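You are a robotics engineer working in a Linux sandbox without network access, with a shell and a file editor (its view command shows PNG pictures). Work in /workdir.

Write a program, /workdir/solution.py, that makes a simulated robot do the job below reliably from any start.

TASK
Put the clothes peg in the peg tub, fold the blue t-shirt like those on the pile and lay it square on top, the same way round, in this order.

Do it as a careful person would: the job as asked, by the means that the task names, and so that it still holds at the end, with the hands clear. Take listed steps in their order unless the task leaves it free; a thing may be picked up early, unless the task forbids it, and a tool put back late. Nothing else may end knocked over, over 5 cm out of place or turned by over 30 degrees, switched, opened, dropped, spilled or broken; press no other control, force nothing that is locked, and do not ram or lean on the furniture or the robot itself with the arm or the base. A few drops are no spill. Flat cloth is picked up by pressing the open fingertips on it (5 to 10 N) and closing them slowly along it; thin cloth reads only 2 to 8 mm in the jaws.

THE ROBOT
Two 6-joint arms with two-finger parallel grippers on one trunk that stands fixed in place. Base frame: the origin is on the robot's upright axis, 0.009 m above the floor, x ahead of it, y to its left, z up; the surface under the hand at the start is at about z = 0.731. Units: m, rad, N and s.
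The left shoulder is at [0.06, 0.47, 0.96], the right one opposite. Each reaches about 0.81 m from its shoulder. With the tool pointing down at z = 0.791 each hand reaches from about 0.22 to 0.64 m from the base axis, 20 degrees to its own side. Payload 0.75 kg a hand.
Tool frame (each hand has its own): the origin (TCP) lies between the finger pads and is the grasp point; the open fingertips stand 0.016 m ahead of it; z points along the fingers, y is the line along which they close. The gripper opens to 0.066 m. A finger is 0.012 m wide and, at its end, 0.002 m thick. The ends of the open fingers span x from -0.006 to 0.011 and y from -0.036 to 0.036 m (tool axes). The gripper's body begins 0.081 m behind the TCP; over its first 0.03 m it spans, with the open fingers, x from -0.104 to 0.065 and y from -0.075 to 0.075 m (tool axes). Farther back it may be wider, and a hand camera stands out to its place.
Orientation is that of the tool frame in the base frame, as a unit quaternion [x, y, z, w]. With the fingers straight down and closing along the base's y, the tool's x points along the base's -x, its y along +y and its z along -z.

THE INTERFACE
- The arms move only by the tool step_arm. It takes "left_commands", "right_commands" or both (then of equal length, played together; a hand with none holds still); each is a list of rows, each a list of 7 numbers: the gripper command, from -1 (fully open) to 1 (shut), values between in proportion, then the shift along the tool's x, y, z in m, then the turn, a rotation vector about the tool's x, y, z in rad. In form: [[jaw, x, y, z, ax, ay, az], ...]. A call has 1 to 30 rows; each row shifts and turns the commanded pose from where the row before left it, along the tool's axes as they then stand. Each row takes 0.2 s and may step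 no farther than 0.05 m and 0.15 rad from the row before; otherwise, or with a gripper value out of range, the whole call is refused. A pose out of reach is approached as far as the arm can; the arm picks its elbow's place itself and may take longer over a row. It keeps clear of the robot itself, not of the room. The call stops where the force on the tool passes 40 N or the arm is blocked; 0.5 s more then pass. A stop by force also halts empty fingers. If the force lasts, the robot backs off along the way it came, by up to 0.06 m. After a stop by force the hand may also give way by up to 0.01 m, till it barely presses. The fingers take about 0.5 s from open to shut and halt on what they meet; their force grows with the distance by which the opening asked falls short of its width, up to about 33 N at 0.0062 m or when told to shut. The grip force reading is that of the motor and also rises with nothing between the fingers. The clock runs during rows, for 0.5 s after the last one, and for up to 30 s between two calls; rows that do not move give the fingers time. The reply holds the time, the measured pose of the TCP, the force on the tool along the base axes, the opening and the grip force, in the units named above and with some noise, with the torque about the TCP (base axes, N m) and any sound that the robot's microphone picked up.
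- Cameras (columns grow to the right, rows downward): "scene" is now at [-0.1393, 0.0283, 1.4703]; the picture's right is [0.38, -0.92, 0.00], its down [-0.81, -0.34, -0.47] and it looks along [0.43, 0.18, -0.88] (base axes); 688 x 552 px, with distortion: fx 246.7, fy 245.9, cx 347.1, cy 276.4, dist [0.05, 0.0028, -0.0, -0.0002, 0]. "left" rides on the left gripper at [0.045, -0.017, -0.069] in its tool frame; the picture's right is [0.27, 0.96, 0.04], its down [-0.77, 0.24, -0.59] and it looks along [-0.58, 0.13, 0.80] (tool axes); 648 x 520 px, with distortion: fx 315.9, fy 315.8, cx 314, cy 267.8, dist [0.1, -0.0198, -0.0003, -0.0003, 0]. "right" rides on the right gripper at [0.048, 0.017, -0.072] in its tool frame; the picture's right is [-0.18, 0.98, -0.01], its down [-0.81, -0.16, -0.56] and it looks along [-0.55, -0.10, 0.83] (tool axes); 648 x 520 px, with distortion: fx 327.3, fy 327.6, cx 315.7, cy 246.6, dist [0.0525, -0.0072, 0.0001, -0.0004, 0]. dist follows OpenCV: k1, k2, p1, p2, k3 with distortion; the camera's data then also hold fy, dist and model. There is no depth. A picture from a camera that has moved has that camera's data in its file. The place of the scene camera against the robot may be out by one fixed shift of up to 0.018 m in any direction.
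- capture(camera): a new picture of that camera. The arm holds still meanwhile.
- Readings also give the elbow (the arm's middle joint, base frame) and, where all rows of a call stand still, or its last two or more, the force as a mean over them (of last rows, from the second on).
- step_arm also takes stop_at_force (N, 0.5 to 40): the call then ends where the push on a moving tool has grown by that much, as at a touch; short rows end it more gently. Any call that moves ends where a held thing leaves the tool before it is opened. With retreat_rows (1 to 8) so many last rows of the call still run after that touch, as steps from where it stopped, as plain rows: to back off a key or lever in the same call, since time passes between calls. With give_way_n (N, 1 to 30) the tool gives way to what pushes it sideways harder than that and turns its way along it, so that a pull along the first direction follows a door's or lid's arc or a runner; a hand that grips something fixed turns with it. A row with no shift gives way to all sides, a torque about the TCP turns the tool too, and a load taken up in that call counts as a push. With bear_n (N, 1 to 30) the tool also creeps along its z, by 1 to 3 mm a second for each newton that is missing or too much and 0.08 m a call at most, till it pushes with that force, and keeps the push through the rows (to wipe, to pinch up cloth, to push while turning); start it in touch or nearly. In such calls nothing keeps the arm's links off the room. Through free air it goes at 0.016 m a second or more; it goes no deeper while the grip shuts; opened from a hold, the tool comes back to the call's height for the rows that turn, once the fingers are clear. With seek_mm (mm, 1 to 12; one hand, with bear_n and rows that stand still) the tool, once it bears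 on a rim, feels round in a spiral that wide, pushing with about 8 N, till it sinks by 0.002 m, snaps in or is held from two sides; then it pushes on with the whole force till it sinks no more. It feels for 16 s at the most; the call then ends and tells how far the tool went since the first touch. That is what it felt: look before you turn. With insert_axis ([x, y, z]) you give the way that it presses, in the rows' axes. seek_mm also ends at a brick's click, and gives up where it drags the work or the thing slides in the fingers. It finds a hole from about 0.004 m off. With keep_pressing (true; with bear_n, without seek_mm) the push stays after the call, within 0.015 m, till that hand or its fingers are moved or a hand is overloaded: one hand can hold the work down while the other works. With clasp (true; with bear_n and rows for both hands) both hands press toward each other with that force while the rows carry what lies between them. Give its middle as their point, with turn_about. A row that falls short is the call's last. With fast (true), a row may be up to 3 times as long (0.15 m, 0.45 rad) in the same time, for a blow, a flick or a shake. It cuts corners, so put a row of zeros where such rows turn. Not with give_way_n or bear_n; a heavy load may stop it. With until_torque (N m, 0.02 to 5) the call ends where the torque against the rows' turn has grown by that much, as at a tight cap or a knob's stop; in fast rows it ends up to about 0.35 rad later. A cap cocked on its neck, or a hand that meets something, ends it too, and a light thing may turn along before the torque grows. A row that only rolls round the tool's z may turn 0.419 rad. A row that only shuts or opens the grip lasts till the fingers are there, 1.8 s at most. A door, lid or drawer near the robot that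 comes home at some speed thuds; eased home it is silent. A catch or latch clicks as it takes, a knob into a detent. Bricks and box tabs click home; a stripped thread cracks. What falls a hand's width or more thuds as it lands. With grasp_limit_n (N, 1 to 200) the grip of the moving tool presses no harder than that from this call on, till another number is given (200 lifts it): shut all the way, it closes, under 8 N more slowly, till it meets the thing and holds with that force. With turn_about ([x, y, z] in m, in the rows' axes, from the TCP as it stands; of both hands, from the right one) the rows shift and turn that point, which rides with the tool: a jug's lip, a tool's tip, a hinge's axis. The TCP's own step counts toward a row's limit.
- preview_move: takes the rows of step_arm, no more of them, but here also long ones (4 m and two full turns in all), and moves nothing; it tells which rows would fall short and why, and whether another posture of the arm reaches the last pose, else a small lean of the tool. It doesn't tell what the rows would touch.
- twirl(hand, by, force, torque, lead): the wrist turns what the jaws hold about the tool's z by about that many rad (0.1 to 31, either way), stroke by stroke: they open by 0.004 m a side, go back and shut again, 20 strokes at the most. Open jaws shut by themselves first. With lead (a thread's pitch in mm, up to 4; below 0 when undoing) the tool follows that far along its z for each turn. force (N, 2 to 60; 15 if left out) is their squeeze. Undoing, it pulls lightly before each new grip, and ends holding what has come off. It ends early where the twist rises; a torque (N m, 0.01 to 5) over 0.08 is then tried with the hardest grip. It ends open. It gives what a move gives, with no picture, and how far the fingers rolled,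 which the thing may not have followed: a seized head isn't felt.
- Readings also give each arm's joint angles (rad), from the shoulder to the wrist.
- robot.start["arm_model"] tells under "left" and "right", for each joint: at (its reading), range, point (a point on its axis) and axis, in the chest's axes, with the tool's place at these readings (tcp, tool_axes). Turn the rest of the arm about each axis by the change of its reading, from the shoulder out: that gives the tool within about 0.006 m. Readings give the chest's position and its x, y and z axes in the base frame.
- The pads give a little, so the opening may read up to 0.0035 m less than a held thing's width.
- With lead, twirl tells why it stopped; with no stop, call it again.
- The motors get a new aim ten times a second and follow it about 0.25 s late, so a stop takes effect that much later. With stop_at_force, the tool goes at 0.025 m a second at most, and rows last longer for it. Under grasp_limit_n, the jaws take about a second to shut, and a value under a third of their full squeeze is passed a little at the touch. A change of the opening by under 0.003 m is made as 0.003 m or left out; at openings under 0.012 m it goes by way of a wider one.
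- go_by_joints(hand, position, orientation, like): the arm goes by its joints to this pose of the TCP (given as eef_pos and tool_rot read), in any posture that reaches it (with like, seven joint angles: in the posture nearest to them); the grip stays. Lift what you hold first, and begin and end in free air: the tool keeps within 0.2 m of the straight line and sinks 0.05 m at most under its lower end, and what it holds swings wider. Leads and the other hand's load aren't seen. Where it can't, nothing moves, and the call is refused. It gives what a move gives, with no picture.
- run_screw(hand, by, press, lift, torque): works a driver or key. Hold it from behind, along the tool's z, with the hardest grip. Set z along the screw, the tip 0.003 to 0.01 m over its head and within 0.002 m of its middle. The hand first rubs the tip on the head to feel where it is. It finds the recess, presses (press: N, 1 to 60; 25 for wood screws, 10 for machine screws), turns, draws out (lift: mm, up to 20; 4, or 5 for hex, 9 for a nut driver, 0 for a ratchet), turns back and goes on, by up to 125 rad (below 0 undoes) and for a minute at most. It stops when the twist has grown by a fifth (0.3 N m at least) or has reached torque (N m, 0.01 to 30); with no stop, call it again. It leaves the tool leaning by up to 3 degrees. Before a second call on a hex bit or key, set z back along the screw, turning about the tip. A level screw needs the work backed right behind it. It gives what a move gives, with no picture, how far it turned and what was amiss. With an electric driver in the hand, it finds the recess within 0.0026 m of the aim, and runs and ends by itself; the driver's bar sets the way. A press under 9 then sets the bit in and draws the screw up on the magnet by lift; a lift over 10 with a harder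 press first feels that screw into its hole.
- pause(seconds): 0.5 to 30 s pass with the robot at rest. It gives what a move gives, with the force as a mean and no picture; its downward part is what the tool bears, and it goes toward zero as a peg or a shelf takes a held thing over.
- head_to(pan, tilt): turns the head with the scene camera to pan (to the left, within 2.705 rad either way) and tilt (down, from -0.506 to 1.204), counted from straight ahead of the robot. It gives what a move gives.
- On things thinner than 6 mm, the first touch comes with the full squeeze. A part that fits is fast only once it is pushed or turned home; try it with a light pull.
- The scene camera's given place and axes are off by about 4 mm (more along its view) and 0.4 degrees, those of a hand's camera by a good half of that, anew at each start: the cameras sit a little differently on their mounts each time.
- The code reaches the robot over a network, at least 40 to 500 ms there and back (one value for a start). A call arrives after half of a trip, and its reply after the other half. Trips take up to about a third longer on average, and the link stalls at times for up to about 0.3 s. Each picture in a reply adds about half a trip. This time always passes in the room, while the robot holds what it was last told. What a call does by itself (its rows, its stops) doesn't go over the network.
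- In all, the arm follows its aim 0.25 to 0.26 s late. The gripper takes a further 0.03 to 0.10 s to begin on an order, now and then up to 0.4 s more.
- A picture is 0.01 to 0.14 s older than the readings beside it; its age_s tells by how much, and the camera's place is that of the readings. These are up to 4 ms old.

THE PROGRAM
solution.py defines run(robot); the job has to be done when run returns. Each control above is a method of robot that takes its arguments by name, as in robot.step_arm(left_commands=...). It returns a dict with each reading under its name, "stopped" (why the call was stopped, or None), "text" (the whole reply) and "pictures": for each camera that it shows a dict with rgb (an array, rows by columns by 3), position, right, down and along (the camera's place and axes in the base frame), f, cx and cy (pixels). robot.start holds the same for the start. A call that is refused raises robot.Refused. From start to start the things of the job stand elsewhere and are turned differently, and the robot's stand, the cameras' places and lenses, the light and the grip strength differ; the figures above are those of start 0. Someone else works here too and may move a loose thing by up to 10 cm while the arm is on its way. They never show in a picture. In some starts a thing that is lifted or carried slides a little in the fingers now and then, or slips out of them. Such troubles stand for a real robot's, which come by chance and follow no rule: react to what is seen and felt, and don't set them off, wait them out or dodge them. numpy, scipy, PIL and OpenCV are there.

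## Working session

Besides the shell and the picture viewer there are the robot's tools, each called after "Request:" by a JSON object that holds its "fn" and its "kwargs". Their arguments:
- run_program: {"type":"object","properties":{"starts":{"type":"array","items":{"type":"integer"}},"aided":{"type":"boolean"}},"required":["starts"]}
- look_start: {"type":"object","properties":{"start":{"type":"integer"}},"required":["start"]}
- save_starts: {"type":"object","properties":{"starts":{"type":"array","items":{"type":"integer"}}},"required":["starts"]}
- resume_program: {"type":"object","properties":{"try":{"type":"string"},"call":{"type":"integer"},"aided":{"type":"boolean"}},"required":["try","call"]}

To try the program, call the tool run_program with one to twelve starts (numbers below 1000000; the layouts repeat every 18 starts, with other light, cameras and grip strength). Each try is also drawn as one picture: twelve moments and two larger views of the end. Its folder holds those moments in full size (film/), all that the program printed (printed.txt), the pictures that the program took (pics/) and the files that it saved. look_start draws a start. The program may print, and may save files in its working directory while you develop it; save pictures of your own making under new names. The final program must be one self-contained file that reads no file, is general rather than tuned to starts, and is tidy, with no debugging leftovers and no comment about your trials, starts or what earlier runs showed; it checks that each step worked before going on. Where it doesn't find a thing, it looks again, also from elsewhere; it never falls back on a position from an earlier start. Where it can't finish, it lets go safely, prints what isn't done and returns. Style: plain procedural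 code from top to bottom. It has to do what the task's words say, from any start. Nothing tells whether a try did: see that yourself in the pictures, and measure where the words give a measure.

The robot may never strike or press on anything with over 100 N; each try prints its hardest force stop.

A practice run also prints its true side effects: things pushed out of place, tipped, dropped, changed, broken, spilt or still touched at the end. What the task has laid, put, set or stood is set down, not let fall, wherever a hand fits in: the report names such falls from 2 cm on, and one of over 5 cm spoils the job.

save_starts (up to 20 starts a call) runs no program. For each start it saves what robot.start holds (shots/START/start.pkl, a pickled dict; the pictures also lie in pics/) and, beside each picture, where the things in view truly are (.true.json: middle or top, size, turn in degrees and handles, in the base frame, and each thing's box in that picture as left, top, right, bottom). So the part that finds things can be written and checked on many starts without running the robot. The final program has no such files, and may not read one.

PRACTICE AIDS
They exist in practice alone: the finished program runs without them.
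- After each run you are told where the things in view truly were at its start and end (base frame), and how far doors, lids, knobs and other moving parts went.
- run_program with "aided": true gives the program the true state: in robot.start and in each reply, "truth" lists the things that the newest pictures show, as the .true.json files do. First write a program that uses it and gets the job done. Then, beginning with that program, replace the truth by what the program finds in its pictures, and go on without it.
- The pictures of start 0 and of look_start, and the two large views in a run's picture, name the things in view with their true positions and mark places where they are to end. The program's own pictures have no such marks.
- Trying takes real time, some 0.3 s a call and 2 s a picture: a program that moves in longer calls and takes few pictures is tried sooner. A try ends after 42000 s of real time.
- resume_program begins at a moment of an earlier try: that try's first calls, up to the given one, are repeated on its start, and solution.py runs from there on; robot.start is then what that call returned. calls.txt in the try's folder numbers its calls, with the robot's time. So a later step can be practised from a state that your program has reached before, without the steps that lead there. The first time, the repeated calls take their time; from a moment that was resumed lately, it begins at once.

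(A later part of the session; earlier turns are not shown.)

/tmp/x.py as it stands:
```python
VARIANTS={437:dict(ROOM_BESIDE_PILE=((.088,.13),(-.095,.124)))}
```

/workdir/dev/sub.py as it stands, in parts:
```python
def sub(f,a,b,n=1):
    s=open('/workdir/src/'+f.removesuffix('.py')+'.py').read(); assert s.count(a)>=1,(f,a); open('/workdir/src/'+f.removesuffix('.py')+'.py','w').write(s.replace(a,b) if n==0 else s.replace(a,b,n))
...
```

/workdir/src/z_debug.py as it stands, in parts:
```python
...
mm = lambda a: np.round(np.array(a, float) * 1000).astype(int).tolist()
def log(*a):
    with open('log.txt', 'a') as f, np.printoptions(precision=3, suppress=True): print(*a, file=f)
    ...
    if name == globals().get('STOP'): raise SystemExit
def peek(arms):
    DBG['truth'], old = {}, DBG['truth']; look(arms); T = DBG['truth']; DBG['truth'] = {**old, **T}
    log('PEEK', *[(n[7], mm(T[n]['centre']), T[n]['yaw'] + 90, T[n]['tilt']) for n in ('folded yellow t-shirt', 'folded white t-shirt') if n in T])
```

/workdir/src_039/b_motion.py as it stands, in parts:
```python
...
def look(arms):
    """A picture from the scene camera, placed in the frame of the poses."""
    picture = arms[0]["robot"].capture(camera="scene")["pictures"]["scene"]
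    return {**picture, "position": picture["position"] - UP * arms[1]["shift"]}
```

Request:
{"fn": "run_program", "kwargs": {"starts": [429,434,436,437,380,446,443,447,455,440], "aided": true}}

```text
start 429: the program ran to its end; ended at 0 s after 0 calls; force stops 0; side effects: none; picture: runs/040_start429/film.png
truly, at the start (base frame, m): clothes peg middle [0.478, -0.207, 0.741], turned -40.0 degrees; peg tub top [0.655, 0.264, 0.737], turned -119.0 degrees; blue t-shirt middle [0.417, 0.033, 0.737], its own corners (two of the hem, then the upper outer ends) [[0.633, -0.156, 0.735], [0.662, 0.176, 0.736], [0.323, 0.289, 0.735], [0.266, -0.108, 0.759]], the middle of its top edge [0.216, 0.044, 0.735], 100% lying open; folded yellow t-shirt middle [0.344, -0.365, 0.765], turned -91.0 degrees; folded white t-shirt middle [0.345, -0.361, 0.743], turned -94.0 degrees; oil bottle middle [0.345, 0.395, 0.789], turned -69.0 degrees
truly, at the end (base frame, m): clothes peg middle [0.478, -0.207, 0.741], turned -40.0 degrees; peg tub top [0.655, 0.264, 0.737], turned -119.0 degrees; blue t-shirt middle [0.417, 0.033, 0.737], its own corners (two of the hem, then the upper outer ends) [[0.633, -0.156, 0.735], [0.662, 0.176, 0.736], [0.323, 0.289, 0.735], [0.266, -0.108, 0.759]], the middle of its top edge [0.216, 0.044, 0.735], 100% lying open; folded yellow t-shirt middle [0.344, -0.365, 0.765], turned -91.0 degrees; folded white t-shirt middle [0.345, -0.361, 0.743], turned -94.0 degrees; oil bottle middle [0.345, 0.395, 0.789], turned -69.0 degrees

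start 434: the program ran to its end; ended at 0 s after 0 calls; force stops 0; side effects: none; picture: runs/040_start434/film.png
truly, at the start (base frame, m): clothes peg middle [0.546, -0.133, 0.743], turned 3.0 degrees; peg tub top [0.541, 0.366, 0.739], turned -102.0 degrees; blue t-shirt middle [0.438, 0.065, 0.737], its own corners (two of the hem, then the upper outer ends) [[0.673, -0.096, 0.737], [0.666, 0.236, 0.737], [0.318, 0.315, 0.738], [0.328, -0.189, 0.738]], the middle of its top edge [0.235, 0.061, 0.737], 100% lying open; oil bottle middle [0.385, 0.476, 0.79], turned -104.0 degrees; folded yellow t-shirt middle [0.37, -0.349, 0.766], turned -97.0 degrees; peg tub middle [0.541, 0.366, 0.754], turned -102.0 degrees; vinegar bottle middle [0.465, 0.481, 0.79], turned -73.0 degrees; folded white t-shirt middle [0.368, -0.352, 0.745], turned -100.0 degrees; shaker cap middle [0.246, 0.43, 0.745], turned -131.0 degrees; red cap middle [0.538, 0.557, 0.746], turned -97.0 degrees
truly, at the end (base frame, m): clothes peg middle [0.546, -0.133, 0.743], turned 3.0 degrees; peg tub top [0.541, 0.366, 0.739], turned -102.0 degrees; blue t-shirt middle [0.438, 0.065, 0.737], its own corners (two of the hem, then the upper outer ends) [[0.673, -0.096, 0.737], [0.666, 0.236, 0.737], [0.318, 0.315, 0.738], [0.328, -0.189, 0.738]], the middle of its top edge [0.235, 0.061, 0.737], 100% lying open; oil bottle middle [0.385, 0.476, 0.79], turned -104.0 degrees; folded yellow t-shirt middle [0.37, -0.349, 0.766], turned -97.0 degrees; peg tub middle [0.541, 0.366, 0.754], turned -102.0 degrees; vinegar bottle middle [0.465, 0.481, 0.79], turned -73.0 degrees; folded white t-shirt middle [0.368, -0.352, 0.745], turned -100.0 degrees; shaker cap middle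 [0.246, 0.43, 0.745], turned -131.0 degrees; red cap middle [0.538, 0.557, 0.746], turned -97.0 degrees

start 436: the program ran to its end; ended at 0 s after 0 calls; force stops 0; side effects: none; picture: runs/040_start436/film.png
truly, at the start (base frame, m): clothes peg middle [0.592, -0.2, 0.746], turned -7.0 degrees; peg tub top [0.566, 0.3, 0.742], turned -87.0 degrees; blue t-shirt middle [0.417, 0.041, 0.741], its own corners (two of the hem, then the upper outer ends) [[0.644, -0.13, 0.74], [0.652, 0.202, 0.741], [0.308, 0.265, 0.746], [0.295, -0.207, 0.741]], the middle of its top edge [0.215, 0.048, 0.74], 100% lying open; vinegar bottle middle [0.375, 0.447, 0.788], turned -32.0 degrees; peg tub middle [0.566, 0.3, 0.758], turned -87.0 degrees; oil bottle middle [0.304, 0.463, 0.788], turned -53.0 degrees; shaker cap middle [0.25, 0.414, 0.747], turned -47.0 degrees; folded yellow t-shirt middle [0.379, -0.334, 0.77], turned -100.0 degrees; folded white t-shirt middle [0.378, -0.336, 0.748], turned -103.0 degrees; shaker cap middle [0.231, 0.499, 0.747], turned -134.0 degrees
truly, at the end (base frame, m): clothes peg middle [0.592, -0.2, 0.746], turned -7.0 degrees; peg tub top [0.566, 0.3, 0.742], turned -87.0 degrees; blue t-shirt middle [0.417, 0.041, 0.741], its own corners (two of the hem, then the upper outer ends) [[0.644, -0.13, 0.74], [0.652, 0.202, 0.741], [0.308, 0.265, 0.746], [0.295, -0.207, 0.741]], the middle of its top edge [0.215, 0.048, 0.74], 100% lying open; vinegar bottle middle [0.375, 0.447, 0.788], turned -32.0 degrees; peg tub middle [0.566, 0.3, 0.758], turned -87.0 degrees; oil bottle middle [0.304, 0.463, 0.788], turned -53.0 degrees; shaker cap middle [0.25, 0.414, 0.747], turned -47.0 degrees; folded yellow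 t-shirt middle [0.379, -0.334, 0.77], turned -100.0 degrees; folded white t-shirt middle [0.378, -0.336, 0.748], turned -103.0 degrees; shaker cap middle [0.231, 0.499, 0.747], turned -134.0 degrees

start 437: the program ran to its end; ended at 0 s after 0 calls; force stops 0; side effects: none; picture: runs/040_start437/film.png
truly, at the start (base frame, m): clothes peg middle [0.441, -0.191, 0.742], turned -42.0 degrees; peg tub top [0.654, 0.258, 0.737], turned -93.0 degrees; blue t-shirt middle [0.434, 0.04, 0.737], its own corners (two of the hem, then the upper outer ends) [[0.646, -0.152, 0.735], [0.675, 0.18, 0.736], [0.337, 0.294, 0.736], [0.269, -0.148, 0.735]], the middle of its top edge [0.285, 0.085, 0.745], 95% lying open; vinegar bottle middle [0.472, 0.387, 0.786], turned -61.0 degrees; oil bottle middle [0.375, 0.422, 0.786], turned -102.0 degrees; shaker cap middle [0.262, 0.411, 0.743], turned -105.0 degrees; folded yellow t-shirt middle [0.377, -0.36, 0.765], turned -99.0 degrees; folded white t-shirt middle [0.375, -0.361, 0.744], turned -101.0 degrees; peg tub middle [0.654, 0.258, 0.752], turned -93.0 degrees; shaker cap middle [0.267, 0.51, 0.743], turned -81.0 degrees; red cap middle [0.557, 0.5, 0.744], turned -35.0 degrees
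truly, at the end (base frame, m): clothes peg middle [0.441, -0.191, 0.742], turned -42.0 degrees; peg tub top [0.654, 0.258, 0.737], turned -93.0 degrees; blue t-shirt middle [0.434, 0.04, 0.737], its own corners (two of the hem, then the upper outer ends) [[0.646, -0.152, 0.735], [0.675, 0.18, 0.736], [0.337, 0.294, 0.736], [0.269, -0.148, 0.735]], the middle of its top edge [0.285, 0.085, 0.745], 95% lying open; vinegar bottle middle [0.472, 0.387, 0.786], turned -61.0 degrees; oil bottle middle [0.375, 0.422, 0.786], turned -102.0 degrees; shaker cap middle [0.262, 0.411, 0.743], turned -105.0 degrees; folded yellow t-shirt middle [0.377, -0.36, 0.765], turned -99.0 degrees; folded white t-shirt middle [0.375, -0.361, 0.744], turned -101.0 degrees; peg tub middle [0.654, 0.258, 0.752], turned -93.0 degrees; shaker cap middle [0.267, 0.51, 0.743], turned -81.0 degrees; red cap middle [0.557, 0.5, 0.744], turned -35.0 degrees

start 380: the program ran to its end; ended at 0 s after 0 calls; force stops 0; side effects: none; picture: runs/040_start380/film.png
truly, at the start (base frame, m): clothes peg middle [0.546, -0.133, 0.743], turned 3.0 degrees; peg tub top [0.541, 0.366, 0.739], turned -102.0 degrees; blue t-shirt middle [0.437, 0.065, 0.737], its own corners (two of the hem, then the upper outer ends) [[0.673, -0.096, 0.737], [0.666, 0.237, 0.737], [0.318, 0.315, 0.738], [0.328, -0.189, 0.738]], the middle of its top edge [0.235, 0.061, 0.737], 100% lying open; peg tub middle [0.541, 0.366, 0.754], turned -102.0 degrees; oil bottle middle [0.385, 0.476, 0.79], turned -104.0 degrees; vinegar bottle middle [0.465, 0.481, 0.79], turned -73.0 degrees; shaker cap middle [0.246, 0.43, 0.745], turned -131.0 degrees; folded yellow t-shirt middle [0.37, -0.349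, 0.766], turned -97.0 degrees; folded white t-shirt middle [0.368, -0.351, 0.745], turned -100.0 degrees; red cap middle [0.538, 0.557, 0.746], turned -97.0 degrees; cruet stand middle [0.378, 0.609, 0.809], turned -89.0 degrees; shaker cap middle [0.224, 0.555, 0.745], turned -72.0 degrees
truly, at the end (base frame, m): clothes peg middle [0.546, -0.133, 0.743], turned 3.0 degrees; peg tub top [0.541, 0.366, 0.739], turned -102.0 degrees; blue t-shirt middle [0.437, 0.065, 0.737], its own corners (two of the hem, then the upper outer ends) [[0.673, -0.096, 0.737], [0.666, 0.237, 0.737], [0.318, 0.315, 0.738], [0.328, -0.189, 0.738]], the middle of its top edge [0.235, 0.061, 0.737], 100% lying open; peg tub middle [0.541, 0.366, 0.754], turned -102.0 degrees; oil bottle middle [0.385, 0.476, 0.79], turned -104.0 degrees; vinegar bottle middle [0.465, 0.481, 0.79], turned -73.0 degrees; shaker cap middle [0.246, 0.43, 0.745], turned -131.0 degrees; folded yellow t-shirt middle [0.37, -0.349, 0.766], turned -97.0 degrees; folded white t-shirt middle [0.368, -0.351, 0.745], turned -100.0 degrees; red cap middle [0.538, 0.557, 0.746], turned -97.0 degrees; cruet stand middle [0.378, 0.609, 0.809], turned -89.0 degrees; shaker cap middle [0.224, 0.555, 0.745], turned -72.0 degrees

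start 446: the program ran to its end; ended at 0 s after 0 calls; force stops 0; side effects: none; picture: runs/040_start446/film.png
truly, at the start (base frame, m): clothes peg middle [0.481, -0.272, 0.752], turned -9.0 degrees; peg tub top [0.555, 0.27, 0.747], turned -105.0 degrees; blue t-shirt middle [0.423, -0.048, 0.747], its own corners (two of the hem, then the upper outer ends) [[0.635, -0.234, 0.745], [0.67, 0.098, 0.745], [0.299, 0.167, 0.745], [0.28, -0.279, 0.746]], the middle of its top edge [0.228, -0.018, 0.745], 98% lying open; oil bottle middle [0.366, 0.331, 0.798], turned -41.0 degrees; folded yellow t-shirt middle [0.315, -0.41, 0.775], turned -106.0 degrees; shaker cap middle [0.289, 0.361, 0.753], turned -102.0 degrees; folded white t-shirt middle [0.313, -0.411, 0.753], turned -108.0 degrees; peg tub middle [0.555, 0.27, 0.763], turned -105.0 degrees; vinegar bottle middle [0.528, 0.374, 0.798], turned -111.0 degrees; shaker cap middle [0.314, 0.466, 0.753], turned -110.0 degrees
truly, at the end (base frame, m): clothes peg middle [0.481, -0.272, 0.752], turned -9.0 degrees; peg tub top [0.555, 0.27, 0.747], turned -105.0 degrees; blue t-shirt middle [0.423, -0.048, 0.747], its own corners (two of the hem, then the upper outer ends) [[0.635, -0.234, 0.745], [0.67, 0.098, 0.745], [0.299, 0.167, 0.745], [0.28, -0.279, 0.746]], the middle of its top edge [0.228, -0.018, 0.745], 98% lying open; oil bottle middle [0.366, 0.331, 0.798], turned -41.0 degrees; folded yellow t-shirt middle [0.315, -0.41, 0.775], turned -106.0 degrees; shaker cap middle [0.289, 0.361, 0.753], turned -102.0 degrees; folded white t-shirt middle [0.313, -0.411, 0.753], turned -108.0 degrees; peg tub middle [0.555, 0.27, 0.763], turned -105.0 degrees; vinegar bottle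 middle [0.528, 0.374, 0.798], turned -111.0 degrees; shaker cap middle [0.314, 0.466, 0.753], turned -110.0 degrees

start 443: the program ran to its end; ended at 0 s after 0 calls; force stops 0; side effects: none; picture: runs/040_start443/film.png
truly, at the start (base frame, m): clothes peg middle [0.557, -0.247, 0.756], turned -19.0 degrees; peg tub top [0.514, 0.291, 0.752], turned -111.0 degrees; blue t-shirt middle [0.417, -0.033, 0.751], its own corners (two of the hem, then the upper outer ends) [[0.638, -0.214, 0.75], [0.568, -0.014, 0.775], [0.324, 0.23, 0.751], [0.287, -0.273, 0.75]], the middle of its top edge [0.218, -0.015, 0.75], 99% lying open; folded yellow t-shirt middle [0.383, -0.418, 0.779], turned -74.0 degrees; folded white t-shirt middle [0.381, -0.414, 0.758], turned -76.0 degrees; oil bottle middle [0.366, 0.344, 0.804], turned -129.0 degrees; shaker cap middle [0.251, 0.384, 0.758], turned -48.0 degrees; vinegar bottle middle [0.442, 0.38, 0.804], turned -94.0 degrees; peg tub middle [0.514, 0.291, 0.769], turned -111.0 degrees
truly, at the end (base frame, m): clothes peg middle [0.557, -0.247, 0.756], turned -19.0 degrees; peg tub top [0.514, 0.291, 0.752], turned -111.0 degrees; blue t-shirt middle [0.417, -0.033, 0.751], its own corners (two of the hem, then the upper outer ends) [[0.638, -0.214, 0.75], [0.568, -0.014, 0.775], [0.324, 0.23, 0.751], [0.287, -0.273, 0.75]], the middle of its top edge [0.218, -0.015, 0.75], 99% lying open; folded yellow t-shirt middle [0.383, -0.418, 0.779], turned -74.0 degrees; folded white t-shirt middle [0.381, -0.414, 0.758], turned -76.0 degrees; oil bottle middle [0.366, 0.344, 0.804], turned -129.0 degrees; shaker cap middle [0.251, 0.384, 0.758], turned -48.0 degrees; vinegar bottle middle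 [0.442, 0.38, 0.804], turned -94.0 degrees; peg tub middle [0.514, 0.291, 0.769], turned -111.0 degrees

start 447: the program ran to its end; ended at 0 s after 0 calls; force stops 0; side effects: none; picture: runs/040_start447/film.png
truly, at the start (base frame, m): clothes peg middle [0.478, -0.207, 0.741], turned -40.0 degrees; peg tub top [0.655, 0.264, 0.737], turned -119.0 degrees; blue t-shirt middle [0.417, 0.033, 0.737], its own corners (two of the hem, then the upper outer ends) [[0.633, -0.156, 0.735], [0.662, 0.176, 0.736], [0.323, 0.289, 0.735], [0.266, -0.108, 0.759]], the middle of its top edge [0.216, 0.044, 0.735], 100% lying open; oil bottle middle [0.345, 0.395, 0.789], turned -69.0 degrees; folded yellow t-shirt middle [0.344, -0.365, 0.765], turned -91.0 degrees; folded white t-shirt middle [0.345, -0.361, 0.743], turned -94.0 degrees; shaker cap middle [0.245, 0.452, 0.743], turned -61.0 degrees; vinegar bottle middle [0.493, 0.453, 0.789], turned -141.0 degrees; peg tub middle [0.655, 0.264, 0.753], turned -119.0 degrees
truly, at the end (base frame, m): clothes peg middle [0.478, -0.207, 0.741], turned -40.0 degrees; peg tub top [0.655, 0.264, 0.737], turned -119.0 degrees; blue t-shirt middle [0.417, 0.033, 0.737], its own corners (two of the hem, then the upper outer ends) [[0.633, -0.156, 0.735], [0.662, 0.176, 0.736], [0.323, 0.289, 0.735], [0.266, -0.108, 0.759]], the middle of its top edge [0.216, 0.044, 0.735], 100% lying open; oil bottle middle [0.345, 0.395, 0.789], turned -69.0 degrees; folded yellow t-shirt middle [0.344, -0.365, 0.765], turned -91.0 degrees; folded white t-shirt middle [0.345, -0.361, 0.743], turned -94.0 degrees; shaker cap middle [0.245, 0.452, 0.743], turned -61.0 degrees; vinegar bottle middle [0.493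, 0.453, 0.789], turned -141.0 degrees; peg tub middle [0.655, 0.264, 0.753], turned -119.0 degrees

start 455: the program ran to its end; ended at 0 s after 0 calls; force stops 0; side effects: none; picture: runs/040_start455/film.png
truly, at the start (base frame, m): clothes peg middle [0.441, -0.191, 0.742], turned -42.0 degrees; peg tub top [0.654, 0.258, 0.737], turned -93.0 degrees; blue t-shirt middle [0.434, 0.04, 0.737], its own corners (two of the hem, then the upper outer ends) [[0.646, -0.152, 0.735], [0.675, 0.18, 0.736], [0.337, 0.294, 0.736], [0.269, -0.148, 0.735]], the middle of its top edge [0.285, 0.085, 0.745], 95% lying open; vinegar bottle middle [0.472, 0.387, 0.786], turned -61.0 degrees; oil bottle middle [0.375, 0.422, 0.786], turned -102.0 degrees; shaker cap middle [0.262, 0.411, 0.743], turned -105.0 degrees; folded yellow t-shirt middle [0.377, -0.36, 0.765], turned -99.0 degrees; peg tub middle [0.654, 0.258, 0.752], turned -93.0 degrees; folded white t-shirt middle [0.375, -0.361, 0.744], turned -101.0 degrees; shaker cap middle [0.267, 0.51, 0.743], turned -81.0 degrees; red cap middle [0.557, 0.5, 0.744], turned -35.0 degrees
truly, at the end (base frame, m): clothes peg middle [0.441, -0.191, 0.742], turned -42.0 degrees; peg tub top [0.654, 0.258, 0.737], turned -93.0 degrees; blue t-shirt middle [0.434, 0.04, 0.737], its own corners (two of the hem, then the upper outer ends) [[0.646, -0.152, 0.735], [0.675, 0.18, 0.736], [0.337, 0.294, 0.736], [0.269, -0.148, 0.735]], the middle of its top edge [0.285, 0.085, 0.745], 95% lying open; vinegar bottle middle [0.472, 0.387, 0.786], turned -61.0 degrees; oil bottle middle [0.375, 0.422, 0.786], turned -102.0 degrees; shaker cap middle [0.262, 0.411, 0.743], turned -105.0 degrees; folded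 yellow t-shirt middle [0.377, -0.36, 0.765], turned -99.0 degrees; peg tub middle [0.654, 0.258, 0.752], turned -93.0 degrees; folded white t-shirt middle [0.375, -0.361, 0.744], turned -101.0 degrees; shaker cap middle [0.267, 0.51, 0.743], turned -81.0 degrees; red cap middle [0.557, 0.5, 0.744], turned -35.0 degrees

start 440: the program ran to its end; ended at 0 s after 0 calls; force stops 0; side effects: none; picture: runs/040_start440/film.png
truly, at the start (base frame, m): clothes peg middle [0.557, -0.214, 0.743], turned 4.0 degrees; peg tub top [0.546, 0.357, 0.74], turned -119.0 degrees; blue t-shirt middle [0.423, 0.036, 0.739], its own corners (two of the hem, then the upper outer ends) [[0.647, -0.137, 0.737], [0.655, 0.195, 0.737], [0.308, 0.286, 0.738], [0.38, -0.118, 0.762]], the middle of its top edge [0.223, 0.033, 0.737], 98% lying open; folded yellow t-shirt middle [0.329, -0.361, 0.767], turned -86.0 degrees; oil bottle middle [0.353, 0.422, 0.786], turned -133.0 degrees; folded white t-shirt middle [0.33, -0.355, 0.745], turned -89.0 degrees; vinegar bottle middle [0.444, 0.429, 0.786], turned -67.0 degrees; shaker cap middle [0.233, 0.447, 0.744], turned -44.0 degrees; peg tub middle [0.546, 0.357, 0.756], turned -119.0 degrees
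truly, at the end (base frame, m): clothes peg middle [0.557, -0.214, 0.743], turned 4.0 degrees; peg tub top [0.546, 0.357, 0.74], turned -119.0 degrees; blue t-shirt middle [0.423, 0.036, 0.739], its own corners (two of the hem, then the upper outer ends) [[0.647, -0.137, 0.737], [0.655, 0.195, 0.737], [0.308, 0.286, 0.738], [0.38, -0.118, 0.762]], the middle of its top edge [0.223, 0.033, 0.737], 98% lying open; folded yellow t-shirt middle [0.329, -0.361, 0.767], turned -86.0 degrees; oil bottle middle [0.353, 0.422, 0.786], turned -133.0 degrees; folded white t-shirt middle [0.33, -0.355, 0.745], turned -89.0 degrees; vinegar bottle middle [0.444, 0.429, 0.786], turned -67.0 degrees; shaker cap middle [0.233, 0.447, 0.744], turned -44.0 degrees; peg tub middle [0.546, 0.357, 0.756], turned -119.0 degrees
```

```bash
cd /workdir; rm -rf runs/040_*/pics; cp src_039/z_debug.py src/z_debug.py && python3 - <<'E'
exec(open('/workdir/dev/sub.py').read())
sub('z_debug','''def peek(arms):
    look(arms)
''','''def peek(arms):
    DBG['truth'], old = {}, DBG['truth']; look(arms); T = DBG['truth']; DBG['truth'] = {**old, **T}
    log('PEEK', *[(n[7], mm(T[n]['centre']), T[n]['yaw'] + 90, T[n].get('tilt')) for n in ('folded yellow t-shirt', 'folded white t-shirt') if n in T])
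''')
E
python3 dev/b.py /tmp/x.py; wc -l solution.py; grep -n "peek" solution.py
```

```text
1097 solution.py
787:    peek(DBG["arms"]); capture(arm)  #DBG
843:        peek(arms)  #DBG
1042:def peek(arms):
```

Request:
{"fn": "run_program", "kwargs": {"starts": [429,434,436,437,380,446,443,447], "aided": true}}

```text
start 429: the program ran to its end; ended at 393 s after 249 calls; force stops 0; side effects: none; picture: runs/041_start429/film.png
truly, at the start (base frame, m): clothes peg middle [0.478, -0.207, 0.741], turned -40.0 degrees; peg tub top [0.655, 0.264, 0.737], turned -119.0 degrees; blue t-shirt middle [0.417, 0.033, 0.737], its own corners (two of the hem, then the upper outer ends) [[0.633, -0.156, 0.735], [0.662, 0.176, 0.736], [0.323, 0.289, 0.735], [0.266, -0.108, 0.759]], the middle of its top edge [0.216, 0.044, 0.735], 100% lying open; folded yellow t-shirt middle [0.344, -0.365, 0.765], turned -91.0 degrees; folded white t-shirt middle [0.345, -0.361, 0.743], turned -94.0 degrees; oil bottle middle [0.345, 0.395, 0.789], turned -69.0 degrees
truly, at the end (base frame, m): blue t-shirt middle [0.34, -0.365, 0.789], its own corners (two of the hem, then the upper outer ends) [[0.419, -0.337, 0.777], [0.421, -0.366, 0.782], [0.411, -0.337, 0.78], [0.352, -0.396, 0.797]], the middle of its top edge [0.458, -0.366, 0.775], 29% lying open; folded yellow t-shirt middle [0.345, -0.365, 0.765], turned -91.0 degrees; folded white t-shirt middle [0.348, -0.363, 0.743], turned -92.0 degrees

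start 434: the program ran to its end; ended at 435 s after 257 calls; force stops 0; side effects: none; picture: runs/041_start434/film.png
truly, at the start (base frame, m): clothes peg middle [0.546, -0.133, 0.743], turned 3.0 degrees; peg tub top [0.541, 0.366, 0.739], turned -102.0 degrees; blue t-shirt middle [0.438, 0.065, 0.737], its own corners (two of the hem, then the upper outer ends) [[0.673, -0.096, 0.737], [0.666, 0.236, 0.737], [0.318, 0.315, 0.738], [0.328, -0.189, 0.738]], the middle of its top edge [0.235, 0.061, 0.737], 100% lying open; oil bottle middle [0.385, 0.476, 0.79], turned -104.0 degrees; folded yellow t-shirt middle [0.37, -0.349, 0.766], turned -97.0 degrees; peg tub middle [0.541, 0.366, 0.754], turned -102.0 degrees; vinegar bottle middle [0.465, 0.481, 0.79], turned -73.0 degrees; folded white t-shirt middle [0.368, -0.352, 0.745], turned -100.0 degrees; shaker cap middle [0.246, 0.43, 0.745], turned -131.0 degrees; red cap middle [0.538, 0.557, 0.746], turned -97.0 degrees
truly, at the end (base frame, m): blue t-shirt middle [0.385, -0.356, 0.791], its own corners (two of the hem, then the upper outer ends) [[0.474, -0.359, 0.778], [0.439, -0.358, 0.787], [0.412, -0.347, 0.777], [0.415, -0.403, 0.794]], the middle of its top edge [0.493, -0.391, 0.767], 29% lying open; folded yellow t-shirt middle [0.378, -0.352, 0.766], turned -104.0 degrees; folded white t-shirt middle [0.377, -0.354, 0.745], turned -105.0 degrees

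start 436: the program ran to its end; ended at 412 s after 254 calls; force stops 0; side effects: none; picture: runs/041_start436/film.png
truly, at the start (base frame, m): clothes peg middle [0.592, -0.2, 0.746], turned -7.0 degrees; peg tub top [0.566, 0.3, 0.742], turned -87.0 degrees; blue t-shirt middle [0.417, 0.041, 0.741], its own corners (two of the hem, then the upper outer ends) [[0.644, -0.13, 0.74], [0.652, 0.202, 0.741], [0.308, 0.265, 0.746], [0.295, -0.207, 0.741]], the middle of its top edge [0.215, 0.048, 0.74], 100% lying open; vinegar bottle middle [0.375, 0.447, 0.788], turned -32.0 degrees; peg tub middle [0.566, 0.3, 0.758], turned -87.0 degrees; oil bottle middle [0.304, 0.463, 0.788], turned -53.0 degrees; shaker cap middle [0.25, 0.414, 0.747], turned -47.0 degrees; folded yellow t-shirt middle [0.379, -0.334, 0.77], turned -100.0 degrees; folded white t-shirt middle [0.378, -0.336, 0.748], turned -103.0 degrees; shaker cap middle [0.231, 0.499, 0.747], turned -134.0 degrees
truly, at the end (base frame, m): blue t-shirt middle [0.375, -0.319, 0.793], its own corners (two of the hem, then the upper outer ends) [[0.468, -0.31, 0.782], [0.461, -0.348, 0.781], [0.434, -0.305, 0.784], [0.368, -0.347, 0.799]], the middle of its top edge [0.487, -0.342, 0.782], 30% lying open; folded yellow t-shirt middle [0.383, -0.326, 0.77], turned -98.0 degrees; folded white t-shirt middle [0.379, -0.328, 0.748], turned -101.0 degrees

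start 437: the program ran to its end; ended at 403 s after 264 calls; force stops 0; side effects: none; picture: runs/041_start437/film.png
truly, at the start (base frame, m): clothes peg middle [0.441, -0.191, 0.742], turned -42.0 degrees; peg tub top [0.654, 0.258, 0.737], turned -93.0 degrees; blue t-shirt middle [0.434, 0.04, 0.737], its own corners (two of the hem, then the upper outer ends) [[0.646, -0.152, 0.735], [0.675, 0.18, 0.736], [0.337, 0.294, 0.736], [0.269, -0.148, 0.735]], the middle of its top edge [0.285, 0.085, 0.745], 95% lying open; vinegar bottle middle [0.472, 0.387, 0.786], turned -61.0 degrees; oil bottle middle [0.375, 0.422, 0.786], turned -102.0 degrees; shaker cap middle [0.262, 0.411, 0.743], turned -105.0 degrees; folded yellow t-shirt middle [0.377, -0.36, 0.765], turned -99.0 degrees; folded white t-shirt middle [0.375, -0.361, 0.744], turned -101.0 degrees; peg tub middle [0.654, 0.258, 0.752], turned -93.0 degrees; shaker cap middle [0.267, 0.51, 0.743], turned -81.0 degrees; red cap middle [0.557, 0.5, 0.744], turned -35.0 degrees
truly, at the end (base frame, m): blue t-shirt middle [0.378, -0.358, 0.788], its own corners (two of the hem, then the upper outer ends) [[0.478, -0.34, 0.777], [0.453, -0.377, 0.778], [0.434, -0.329, 0.776], [0.407, -0.397, 0.79]], the middle of its top edge [0.489, -0.384, 0.776], 28% lying open; folded yellow t-shirt middle [0.38, -0.36, 0.765], turned -101.0 degrees; folded white t-shirt middle [0.379, -0.363, 0.744], turned -102.0 degrees

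start 380: the program ran to its end; ended at 400 s after 262 calls; force stops 0; side effects: none; picture: runs/041_start380/film.png
truly, at the start (base frame, m): clothes peg middle [0.546, -0.133, 0.743], turned 3.0 degrees; peg tub top [0.541, 0.366, 0.739], turned -102.0 degrees; blue t-shirt middle [0.437, 0.065, 0.737], its own corners (two of the hem, then the upper outer ends) [[0.673, -0.096, 0.737], [0.666, 0.237, 0.737], [0.318, 0.315, 0.738], [0.328, -0.189, 0.738]], the middle of its top edge [0.235, 0.061, 0.737], 100% lying open; peg tub middle [0.541, 0.366, 0.754], turned -102.0 degrees; oil bottle middle [0.385, 0.476, 0.79], turned -104.0 degrees; vinegar bottle middle [0.465, 0.481, 0.79], turned -73.0 degrees; shaker cap middle [0.246, 0.43, 0.745], turned -131.0 degrees; folded yellow t-shirt middle [0.37, -0.349, 0.766], turned -97.0 degrees; folded white t-shirt middle [0.368, -0.351, 0.745], turned -100.0 degrees; red cap middle [0.538, 0.557, 0.746], turned -97.0 degrees; cruet stand middle [0.378, 0.609, 0.809], turned -89.0 degrees; shaker cap middle [0.224, 0.555, 0.745], turned -72.0 degrees
truly, at the end (base frame, m): blue t-shirt middle [0.368, -0.346, 0.789], its own corners (two of the hem, then the upper outer ends) [[0.458, -0.35, 0.778], [0.441, -0.37, 0.787], [0.432, -0.315, 0.783], [0.375, -0.392, 0.785]], the middle of its top edge [0.481, -0.378, 0.778], 30% lying open; folded yellow t-shirt middle [0.379, -0.345, 0.766], turned -102.0 degrees; folded white t-shirt middle [0.378, -0.349, 0.745], turned -103.0 degrees

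start 446: the program ran to its end; ended at 416 s after 274 calls; force stops 0; side effects: none; picture: runs/041_start446/film.png
truly, at the start (base frame, m): clothes peg middle [0.481, -0.272, 0.752], turned -9.0 degrees; peg tub top [0.555, 0.27, 0.747], turned -105.0 degrees; blue t-shirt middle [0.423, -0.048, 0.747], its own corners (two of the hem, then the upper outer ends) [[0.635, -0.234, 0.745], [0.67, 0.098, 0.745], [0.299, 0.167, 0.745], [0.28, -0.279, 0.746]], the middle of its top edge [0.228, -0.018, 0.745], 98% lying open; oil bottle middle [0.366, 0.331, 0.798], turned -41.0 degrees; folded yellow t-shirt middle [0.315, -0.41, 0.775], turned -106.0 degrees; shaker cap middle [0.289, 0.361, 0.753], turned -102.0 degrees; folded white t-shirt middle [0.313, -0.411, 0.753], turned -108.0 degrees; peg tub middle [0.555, 0.27, 0.763], turned -105.0 degrees; vinegar bottle middle [0.528, 0.374, 0.798], turned -111.0 degrees; shaker cap middle [0.314, 0.466, 0.753], turned -110.0 degrees
truly, at the end (base frame, m): blue t-shirt middle [0.343, -0.414, 0.799], its own corners (two of the hem, then the upper outer ends) [[0.434, -0.426, 0.789], [0.415, -0.444, 0.788], [0.398, -0.397, 0.786], [0.379, -0.465, 0.803]], the middle of its top edge [0.44, -0.471, 0.78], 28% lying open; folded yellow t-shirt middle [0.338, -0.412, 0.775], turned -115.0 degrees; folded white t-shirt middle [0.336, -0.409, 0.753], turned -115.0 degrees

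start 443: the program ran to its end; ended at 363 s after 236 calls; force stops 0; side effects: none; picture: runs/041_start443/film.png
truly, at the start (base frame, m): clothes peg middle [0.557, -0.247, 0.756], turned -19.0 degrees; peg tub top [0.514, 0.291, 0.752], turned -111.0 degrees; blue t-shirt middle [0.417, -0.033, 0.751], its own corners (two of the hem, then the upper outer ends) [[0.638, -0.214, 0.75], [0.568, -0.014, 0.775], [0.324, 0.23, 0.751], [0.287, -0.273, 0.75]], the middle of its top edge [0.218, -0.015, 0.75], 99% lying open; folded yellow t-shirt middle [0.383, -0.418, 0.779], turned -74.0 degrees; folded white t-shirt middle [0.381, -0.414, 0.758], turned -76.0 degrees; oil bottle middle [0.366, 0.344, 0.804], turned -129.0 degrees; shaker cap middle [0.251, 0.384, 0.758], turned -48.0 degrees; vinegar bottle middle [0.442, 0.38, 0.804], turned -94.0 degrees; peg tub middle [0.514, 0.291, 0.769], turned -111.0 degrees
truly, at the end (base frame, m): blue t-shirt middle [0.386, -0.42, 0.803], its own corners (two of the hem, then the upper outer ends) [[0.47, -0.373, 0.791], [0.476, -0.418, 0.791], [0.427, -0.368, 0.791], [0.41, -0.45, 0.801]], the middle of its top edge [0.492, -0.393, 0.794], 28% lying open; folded yellow t-shirt middle [0.384, -0.418, 0.779], turned -74.0 degrees; folded white t-shirt middle [0.386, -0.417, 0.758], turned -75.0 degrees

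start 447: the program ran to its end; ended at 359 s after 233 calls; force stops 0; side effects: none; picture: runs/041_start447/film.png
truly, at the start (base frame, m): clothes peg middle [0.478, -0.207, 0.741], turned -40.0 degrees; peg tub top [0.655, 0.264, 0.737], turned -119.0 degrees; blue t-shirt middle [0.417, 0.033, 0.737], its own corners (two of the hem, then the upper outer ends) [[0.633, -0.156, 0.735], [0.662, 0.176, 0.736], [0.323, 0.289, 0.735], [0.266, -0.108, 0.759]], the middle of its top edge [0.216, 0.044, 0.735], 100% lying open; oil bottle middle [0.345, 0.395, 0.789], turned -69.0 degrees; folded yellow t-shirt middle [0.344, -0.365, 0.765], turned -91.0 degrees; folded white t-shirt middle [0.345, -0.361, 0.743], turned -94.0 degrees; shaker cap middle [0.245, 0.452, 0.743], turned -61.0 degrees; vinegar bottle middle [0.493, 0.453, 0.789], turned -141.0 degrees; peg tub middle [0.655, 0.264, 0.753], turned -119.0 degrees
truly, at the end (base frame, m): blue t-shirt middle [0.338, -0.36, 0.788], its own corners (two of the hem, then the upper outer ends) [[0.431, -0.335, 0.776], [0.413, -0.366, 0.782], [0.386, -0.323, 0.776], [0.365, -0.39, 0.785]], the middle of its top edge [0.453, -0.372, 0.776], 28% lying open; folded yellow t-shirt middle [0.343, -0.365, 0.765], turned -92.0 degrees; folded white t-shirt middle [0.346, -0.363, 0.743], turned -93.0 degrees
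```

```bash
cd /workdir && C=4 S=300 python3 dev/m.py 041 2>&1 | tail -30; for d in runs/041_*; do echo $d $(grep -h shortfall $d/log.txt) $(grep -h "TRUE end" $d/log.txt | sed 's/own.*top/top/'); grep -h "!\|FAIL\|CRASH" $d/log.txt | cut -c1-140; done; for s in 437 429; do grep -B2 -A9 "^halved" runs/041_start$s/log.txt | cut -c1-200; done; python3 dev/gap.py 041 2>/dev/null
```

```text
380 R [ -82  -92 -100] L [98 94 86] N [-120 -110 -102] F [104  96 106] pr [-37  -6] fill 92 top 31 neck [106, -9] 
429 R [ -83  -96 -101] L [93 95 97] N [-105 -110 -107] F [119 106 114] pr [-32 -12] fill 90 top 38 neck [113, 2] 
434 R [-85 -86 -91] L [91 93 92] N [-104  -98  -84] F [ 96  96 110] pr [-15   0] fill 87 top 38 neck [120, -10] 
436 R [ -71  -88 -103] L [112 105  96] N [-116 -113 -109] F [103  93 104] pr [-40  -1] fill 89 top 36 neck [105, 0] 
437 R [-76 -88 -94] L [94 96 96] N [ -94 -100  -98] F [114 114 116] pr [-13  -1] fill 93 top 38 neck [111, -4] 
443 R [ -83  -94 -101] L [93 93 91] N [-106 -105 -100] F [115 114 110] pr [-27  -7] fill 92 top 32 neck [110, -4] 
446 R [-76 -87 -87] L [84 86 92] N [-101  -98  -99] F [116 117 109] pr [-10  -9] fill 90 top 36 neck [118, -11] 
447 R [-76 -86 -89] L [99 98 97] N [-115 -109 -105] F [114 114 114] pr [-20  -2] fill 93 top 31 neck [110, -4] 
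mean [ -79  -90  -96   95   95   93 -108 -105 -100  110  106  110  -24   -5
   91   35] 
sd   [ 5  4  6  8  5  4  8  5  7  8  9  4 11  4  2  3]
runs/041_start380 shortfall 9 TRUE end [[98, -110], [100, 83], [-107, 85], [-125, -73]] neck [107, -11] top 31
runs/041_start429 shortfall -3 TRUE end [[-113, -69], [113, -87], [97, 95], [-110, 73]] neck [113, 1] top 39
runs/041_start434 shortfall 23 TRUE end [[120, -88], [122, 91], [-85, 87], [-101, -82]] neck [121, -10] top 38
runs/041_start436 shortfall 11 TRUE end [[92, -110], [96, 90], [-104, 107], [-121, -49]] neck [105, -1] top 36
runs/041_start437 shortfall 3 TRUE end [[105, -93], [99, 98], [-101, 79], [-101, -72]] neck [112, -3] top 38
runs/041_start443 shortfall -3 TRUE end [[-106, -72], [104, -106], [103, 88], [-97, 88]] neck [111, -6] top 32
runs/041_start446 shortfall -1 TRUE end [[115, -86], [111, 97], [-105, 72], [-99, -74]] neck [117, -10] top 36
runs/041_start447 shortfall 2 TRUE end [[-112, -71], [106, -92], [98, 95], [-109, 84]] neck [110, -3] top 31
PILE seen [374, -84] 0 true [402, -81] -1.0 white [-1, 0] -1.0
mark half 135 t 142.5 wall 809
halved [0.405 0.241] 90.97 0.97 0.7 {'match': 0.939971923828125, 'middle': array([ 0.374, -0.084]), 'heading': 0, 'scale': (0.96, 1)} [array([0.021, 0.   , 0.734]), array([ 0.02 , -0.003,  0.737])]
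143 press  t226 l [312, 196, 2] e [-4, 2, -2] ln6 Fz 15.5 mx-0.01 w 60.1 5/-0.5 12/-0.9 8/-0.4 15/-0.0
147 press  t230 r [316, 47, 5] e [-2, 4, 0] ln28 Fz 12.1 mx0.01 w 60.1 13/1.1 9/1.0 10/-0.1 11/-0.0
148 close  t235 l [313, 193, 2] e [-3, -1, -2] ln6 Fz 10.9 mx0.01 w 6.6
148 close  t235 r [327, 44, 5] e [8, 1, 0] ln28 Fz 10.0 mx0.06 w 7.6
PEEK ('y', [402, -82, 765], 0.0, 0) ('w', [401, -82, 744], -1.0, 0)
150 raise  t237 l [313, 193, 24] e [-3, -2, -2] ln6 Fz -1.1 mx0.02 w 6.3
150 raise  t237 r [325, 45, 26] e [7, 3, -1] ln28 Fz -1.2 mx0.04 w 6.6
151 carry  t240 l [416, 147, 404] e [-3, 0, -6] ln16 Fz -1.4 mx-0.07 w 6.3
151 carry  t240 r [359, 10, 411] e [4, 1, 1] ln31 Fz 2.8 mx-0.03 w 6.6
PILE seen [356, -92] -8 true [364, -99] -9.0 white [-2, -5] 0.0
mark half 120 t 136.4 wall 731
halved [0.406 0.26 ] 89.97 1.0 0.7 {'match': 0.9452470541000366, 'middle': array([ 0.356, -0.092]), 'heading': -8, 'scale': (1, 1)} [array([ 0.007, -0.006,  0.733]), array([-0.002, -0.014,  0.734])]
127 press  t211 l [309, 217, 3] e [-4, 4, -2] ln5 Fz 15.8 mx-0.06 w 60.2 5/0.2 9/-0.0 16/0.2
131 press  t216 r [312, 57, 7] e [-1, 2, 1] ln28 Fz 12.1 mx-0.03 w 59.9 16/1.0 11/0.6 10/-0.3 11/0.0
132 close  t221 l [310, 214, 3] e [-3, 1, -2] ln5 Fz 11.4 mx0.03 w 7.0
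132 close  t221 r [319, 58, 7] e [6, 3, 1] ln28 Fz 7.6 mx0.03 w 5.1
PEEK ('y', [364, -99, 765], -9.0, 0) ('w', [362, -103, 743], -9.0, 0)
134 raise  t223 l [310, 213, 25] e [-3, 1, -2] ln5 Fz -1.4 mx-0.01 w 6.7
134 raise  t223 r [318, 58, 28] e [5, 3, 0] ln28 Fz -2.4 mx0.03 w 5.1
135 carry  t226 l [417, 165, 408] e [1, -1, -2] ln10 Fz -2.4 mx-0.01 w 6.5
135 carry  t226 r [350, 23, 408] e [1, 0, -2] ln28 Fz -2.1 mx-0.06 w 4.9
gap overshoot grip-edge edge pileH shirtH | op2 move | end rel white | closes w
041_start437   32    1   -3   45    0   91 |  nan  nan  nan |   -1    2   -1 |    1    7
041_start443   32  -12  -10   71  -13   91 |  nan  nan  nan |   -3    4   -1 |    1    6
041_start436   40   -2   -6   44    4   89 |  nan  nan  nan |    3    1    0 |    1    6
041_start429   41  -14   -3   58   -8   90 |  nan  nan  nan |   -2    2   -2 |    1    5
041_start447   42  -11   -1   44  -10   91 |  nan  nan  nan |   -2    2   -2 |    1    6
041_start434   45   -8   -2   41    2   91 |  nan  nan  nan |   -1   -1   -2 |    1    6
041_start446   49  -23   -3   66   -3   91 |  nan  nan  nan |    1   -3   -2 |    1    2
041_start380   53  -17    0   51    0   90 |  nan  nan  nan |   -2    2   -2 |    1    7
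[ 42. -11.  -3.  52.  -4.  90.  nan  nan  nan  -1.   1.  -2.   1.   6.] [ 7.  7.  3. 11.  6.  1. nan nan nan  2.  2.  1.  0.  1.]
```

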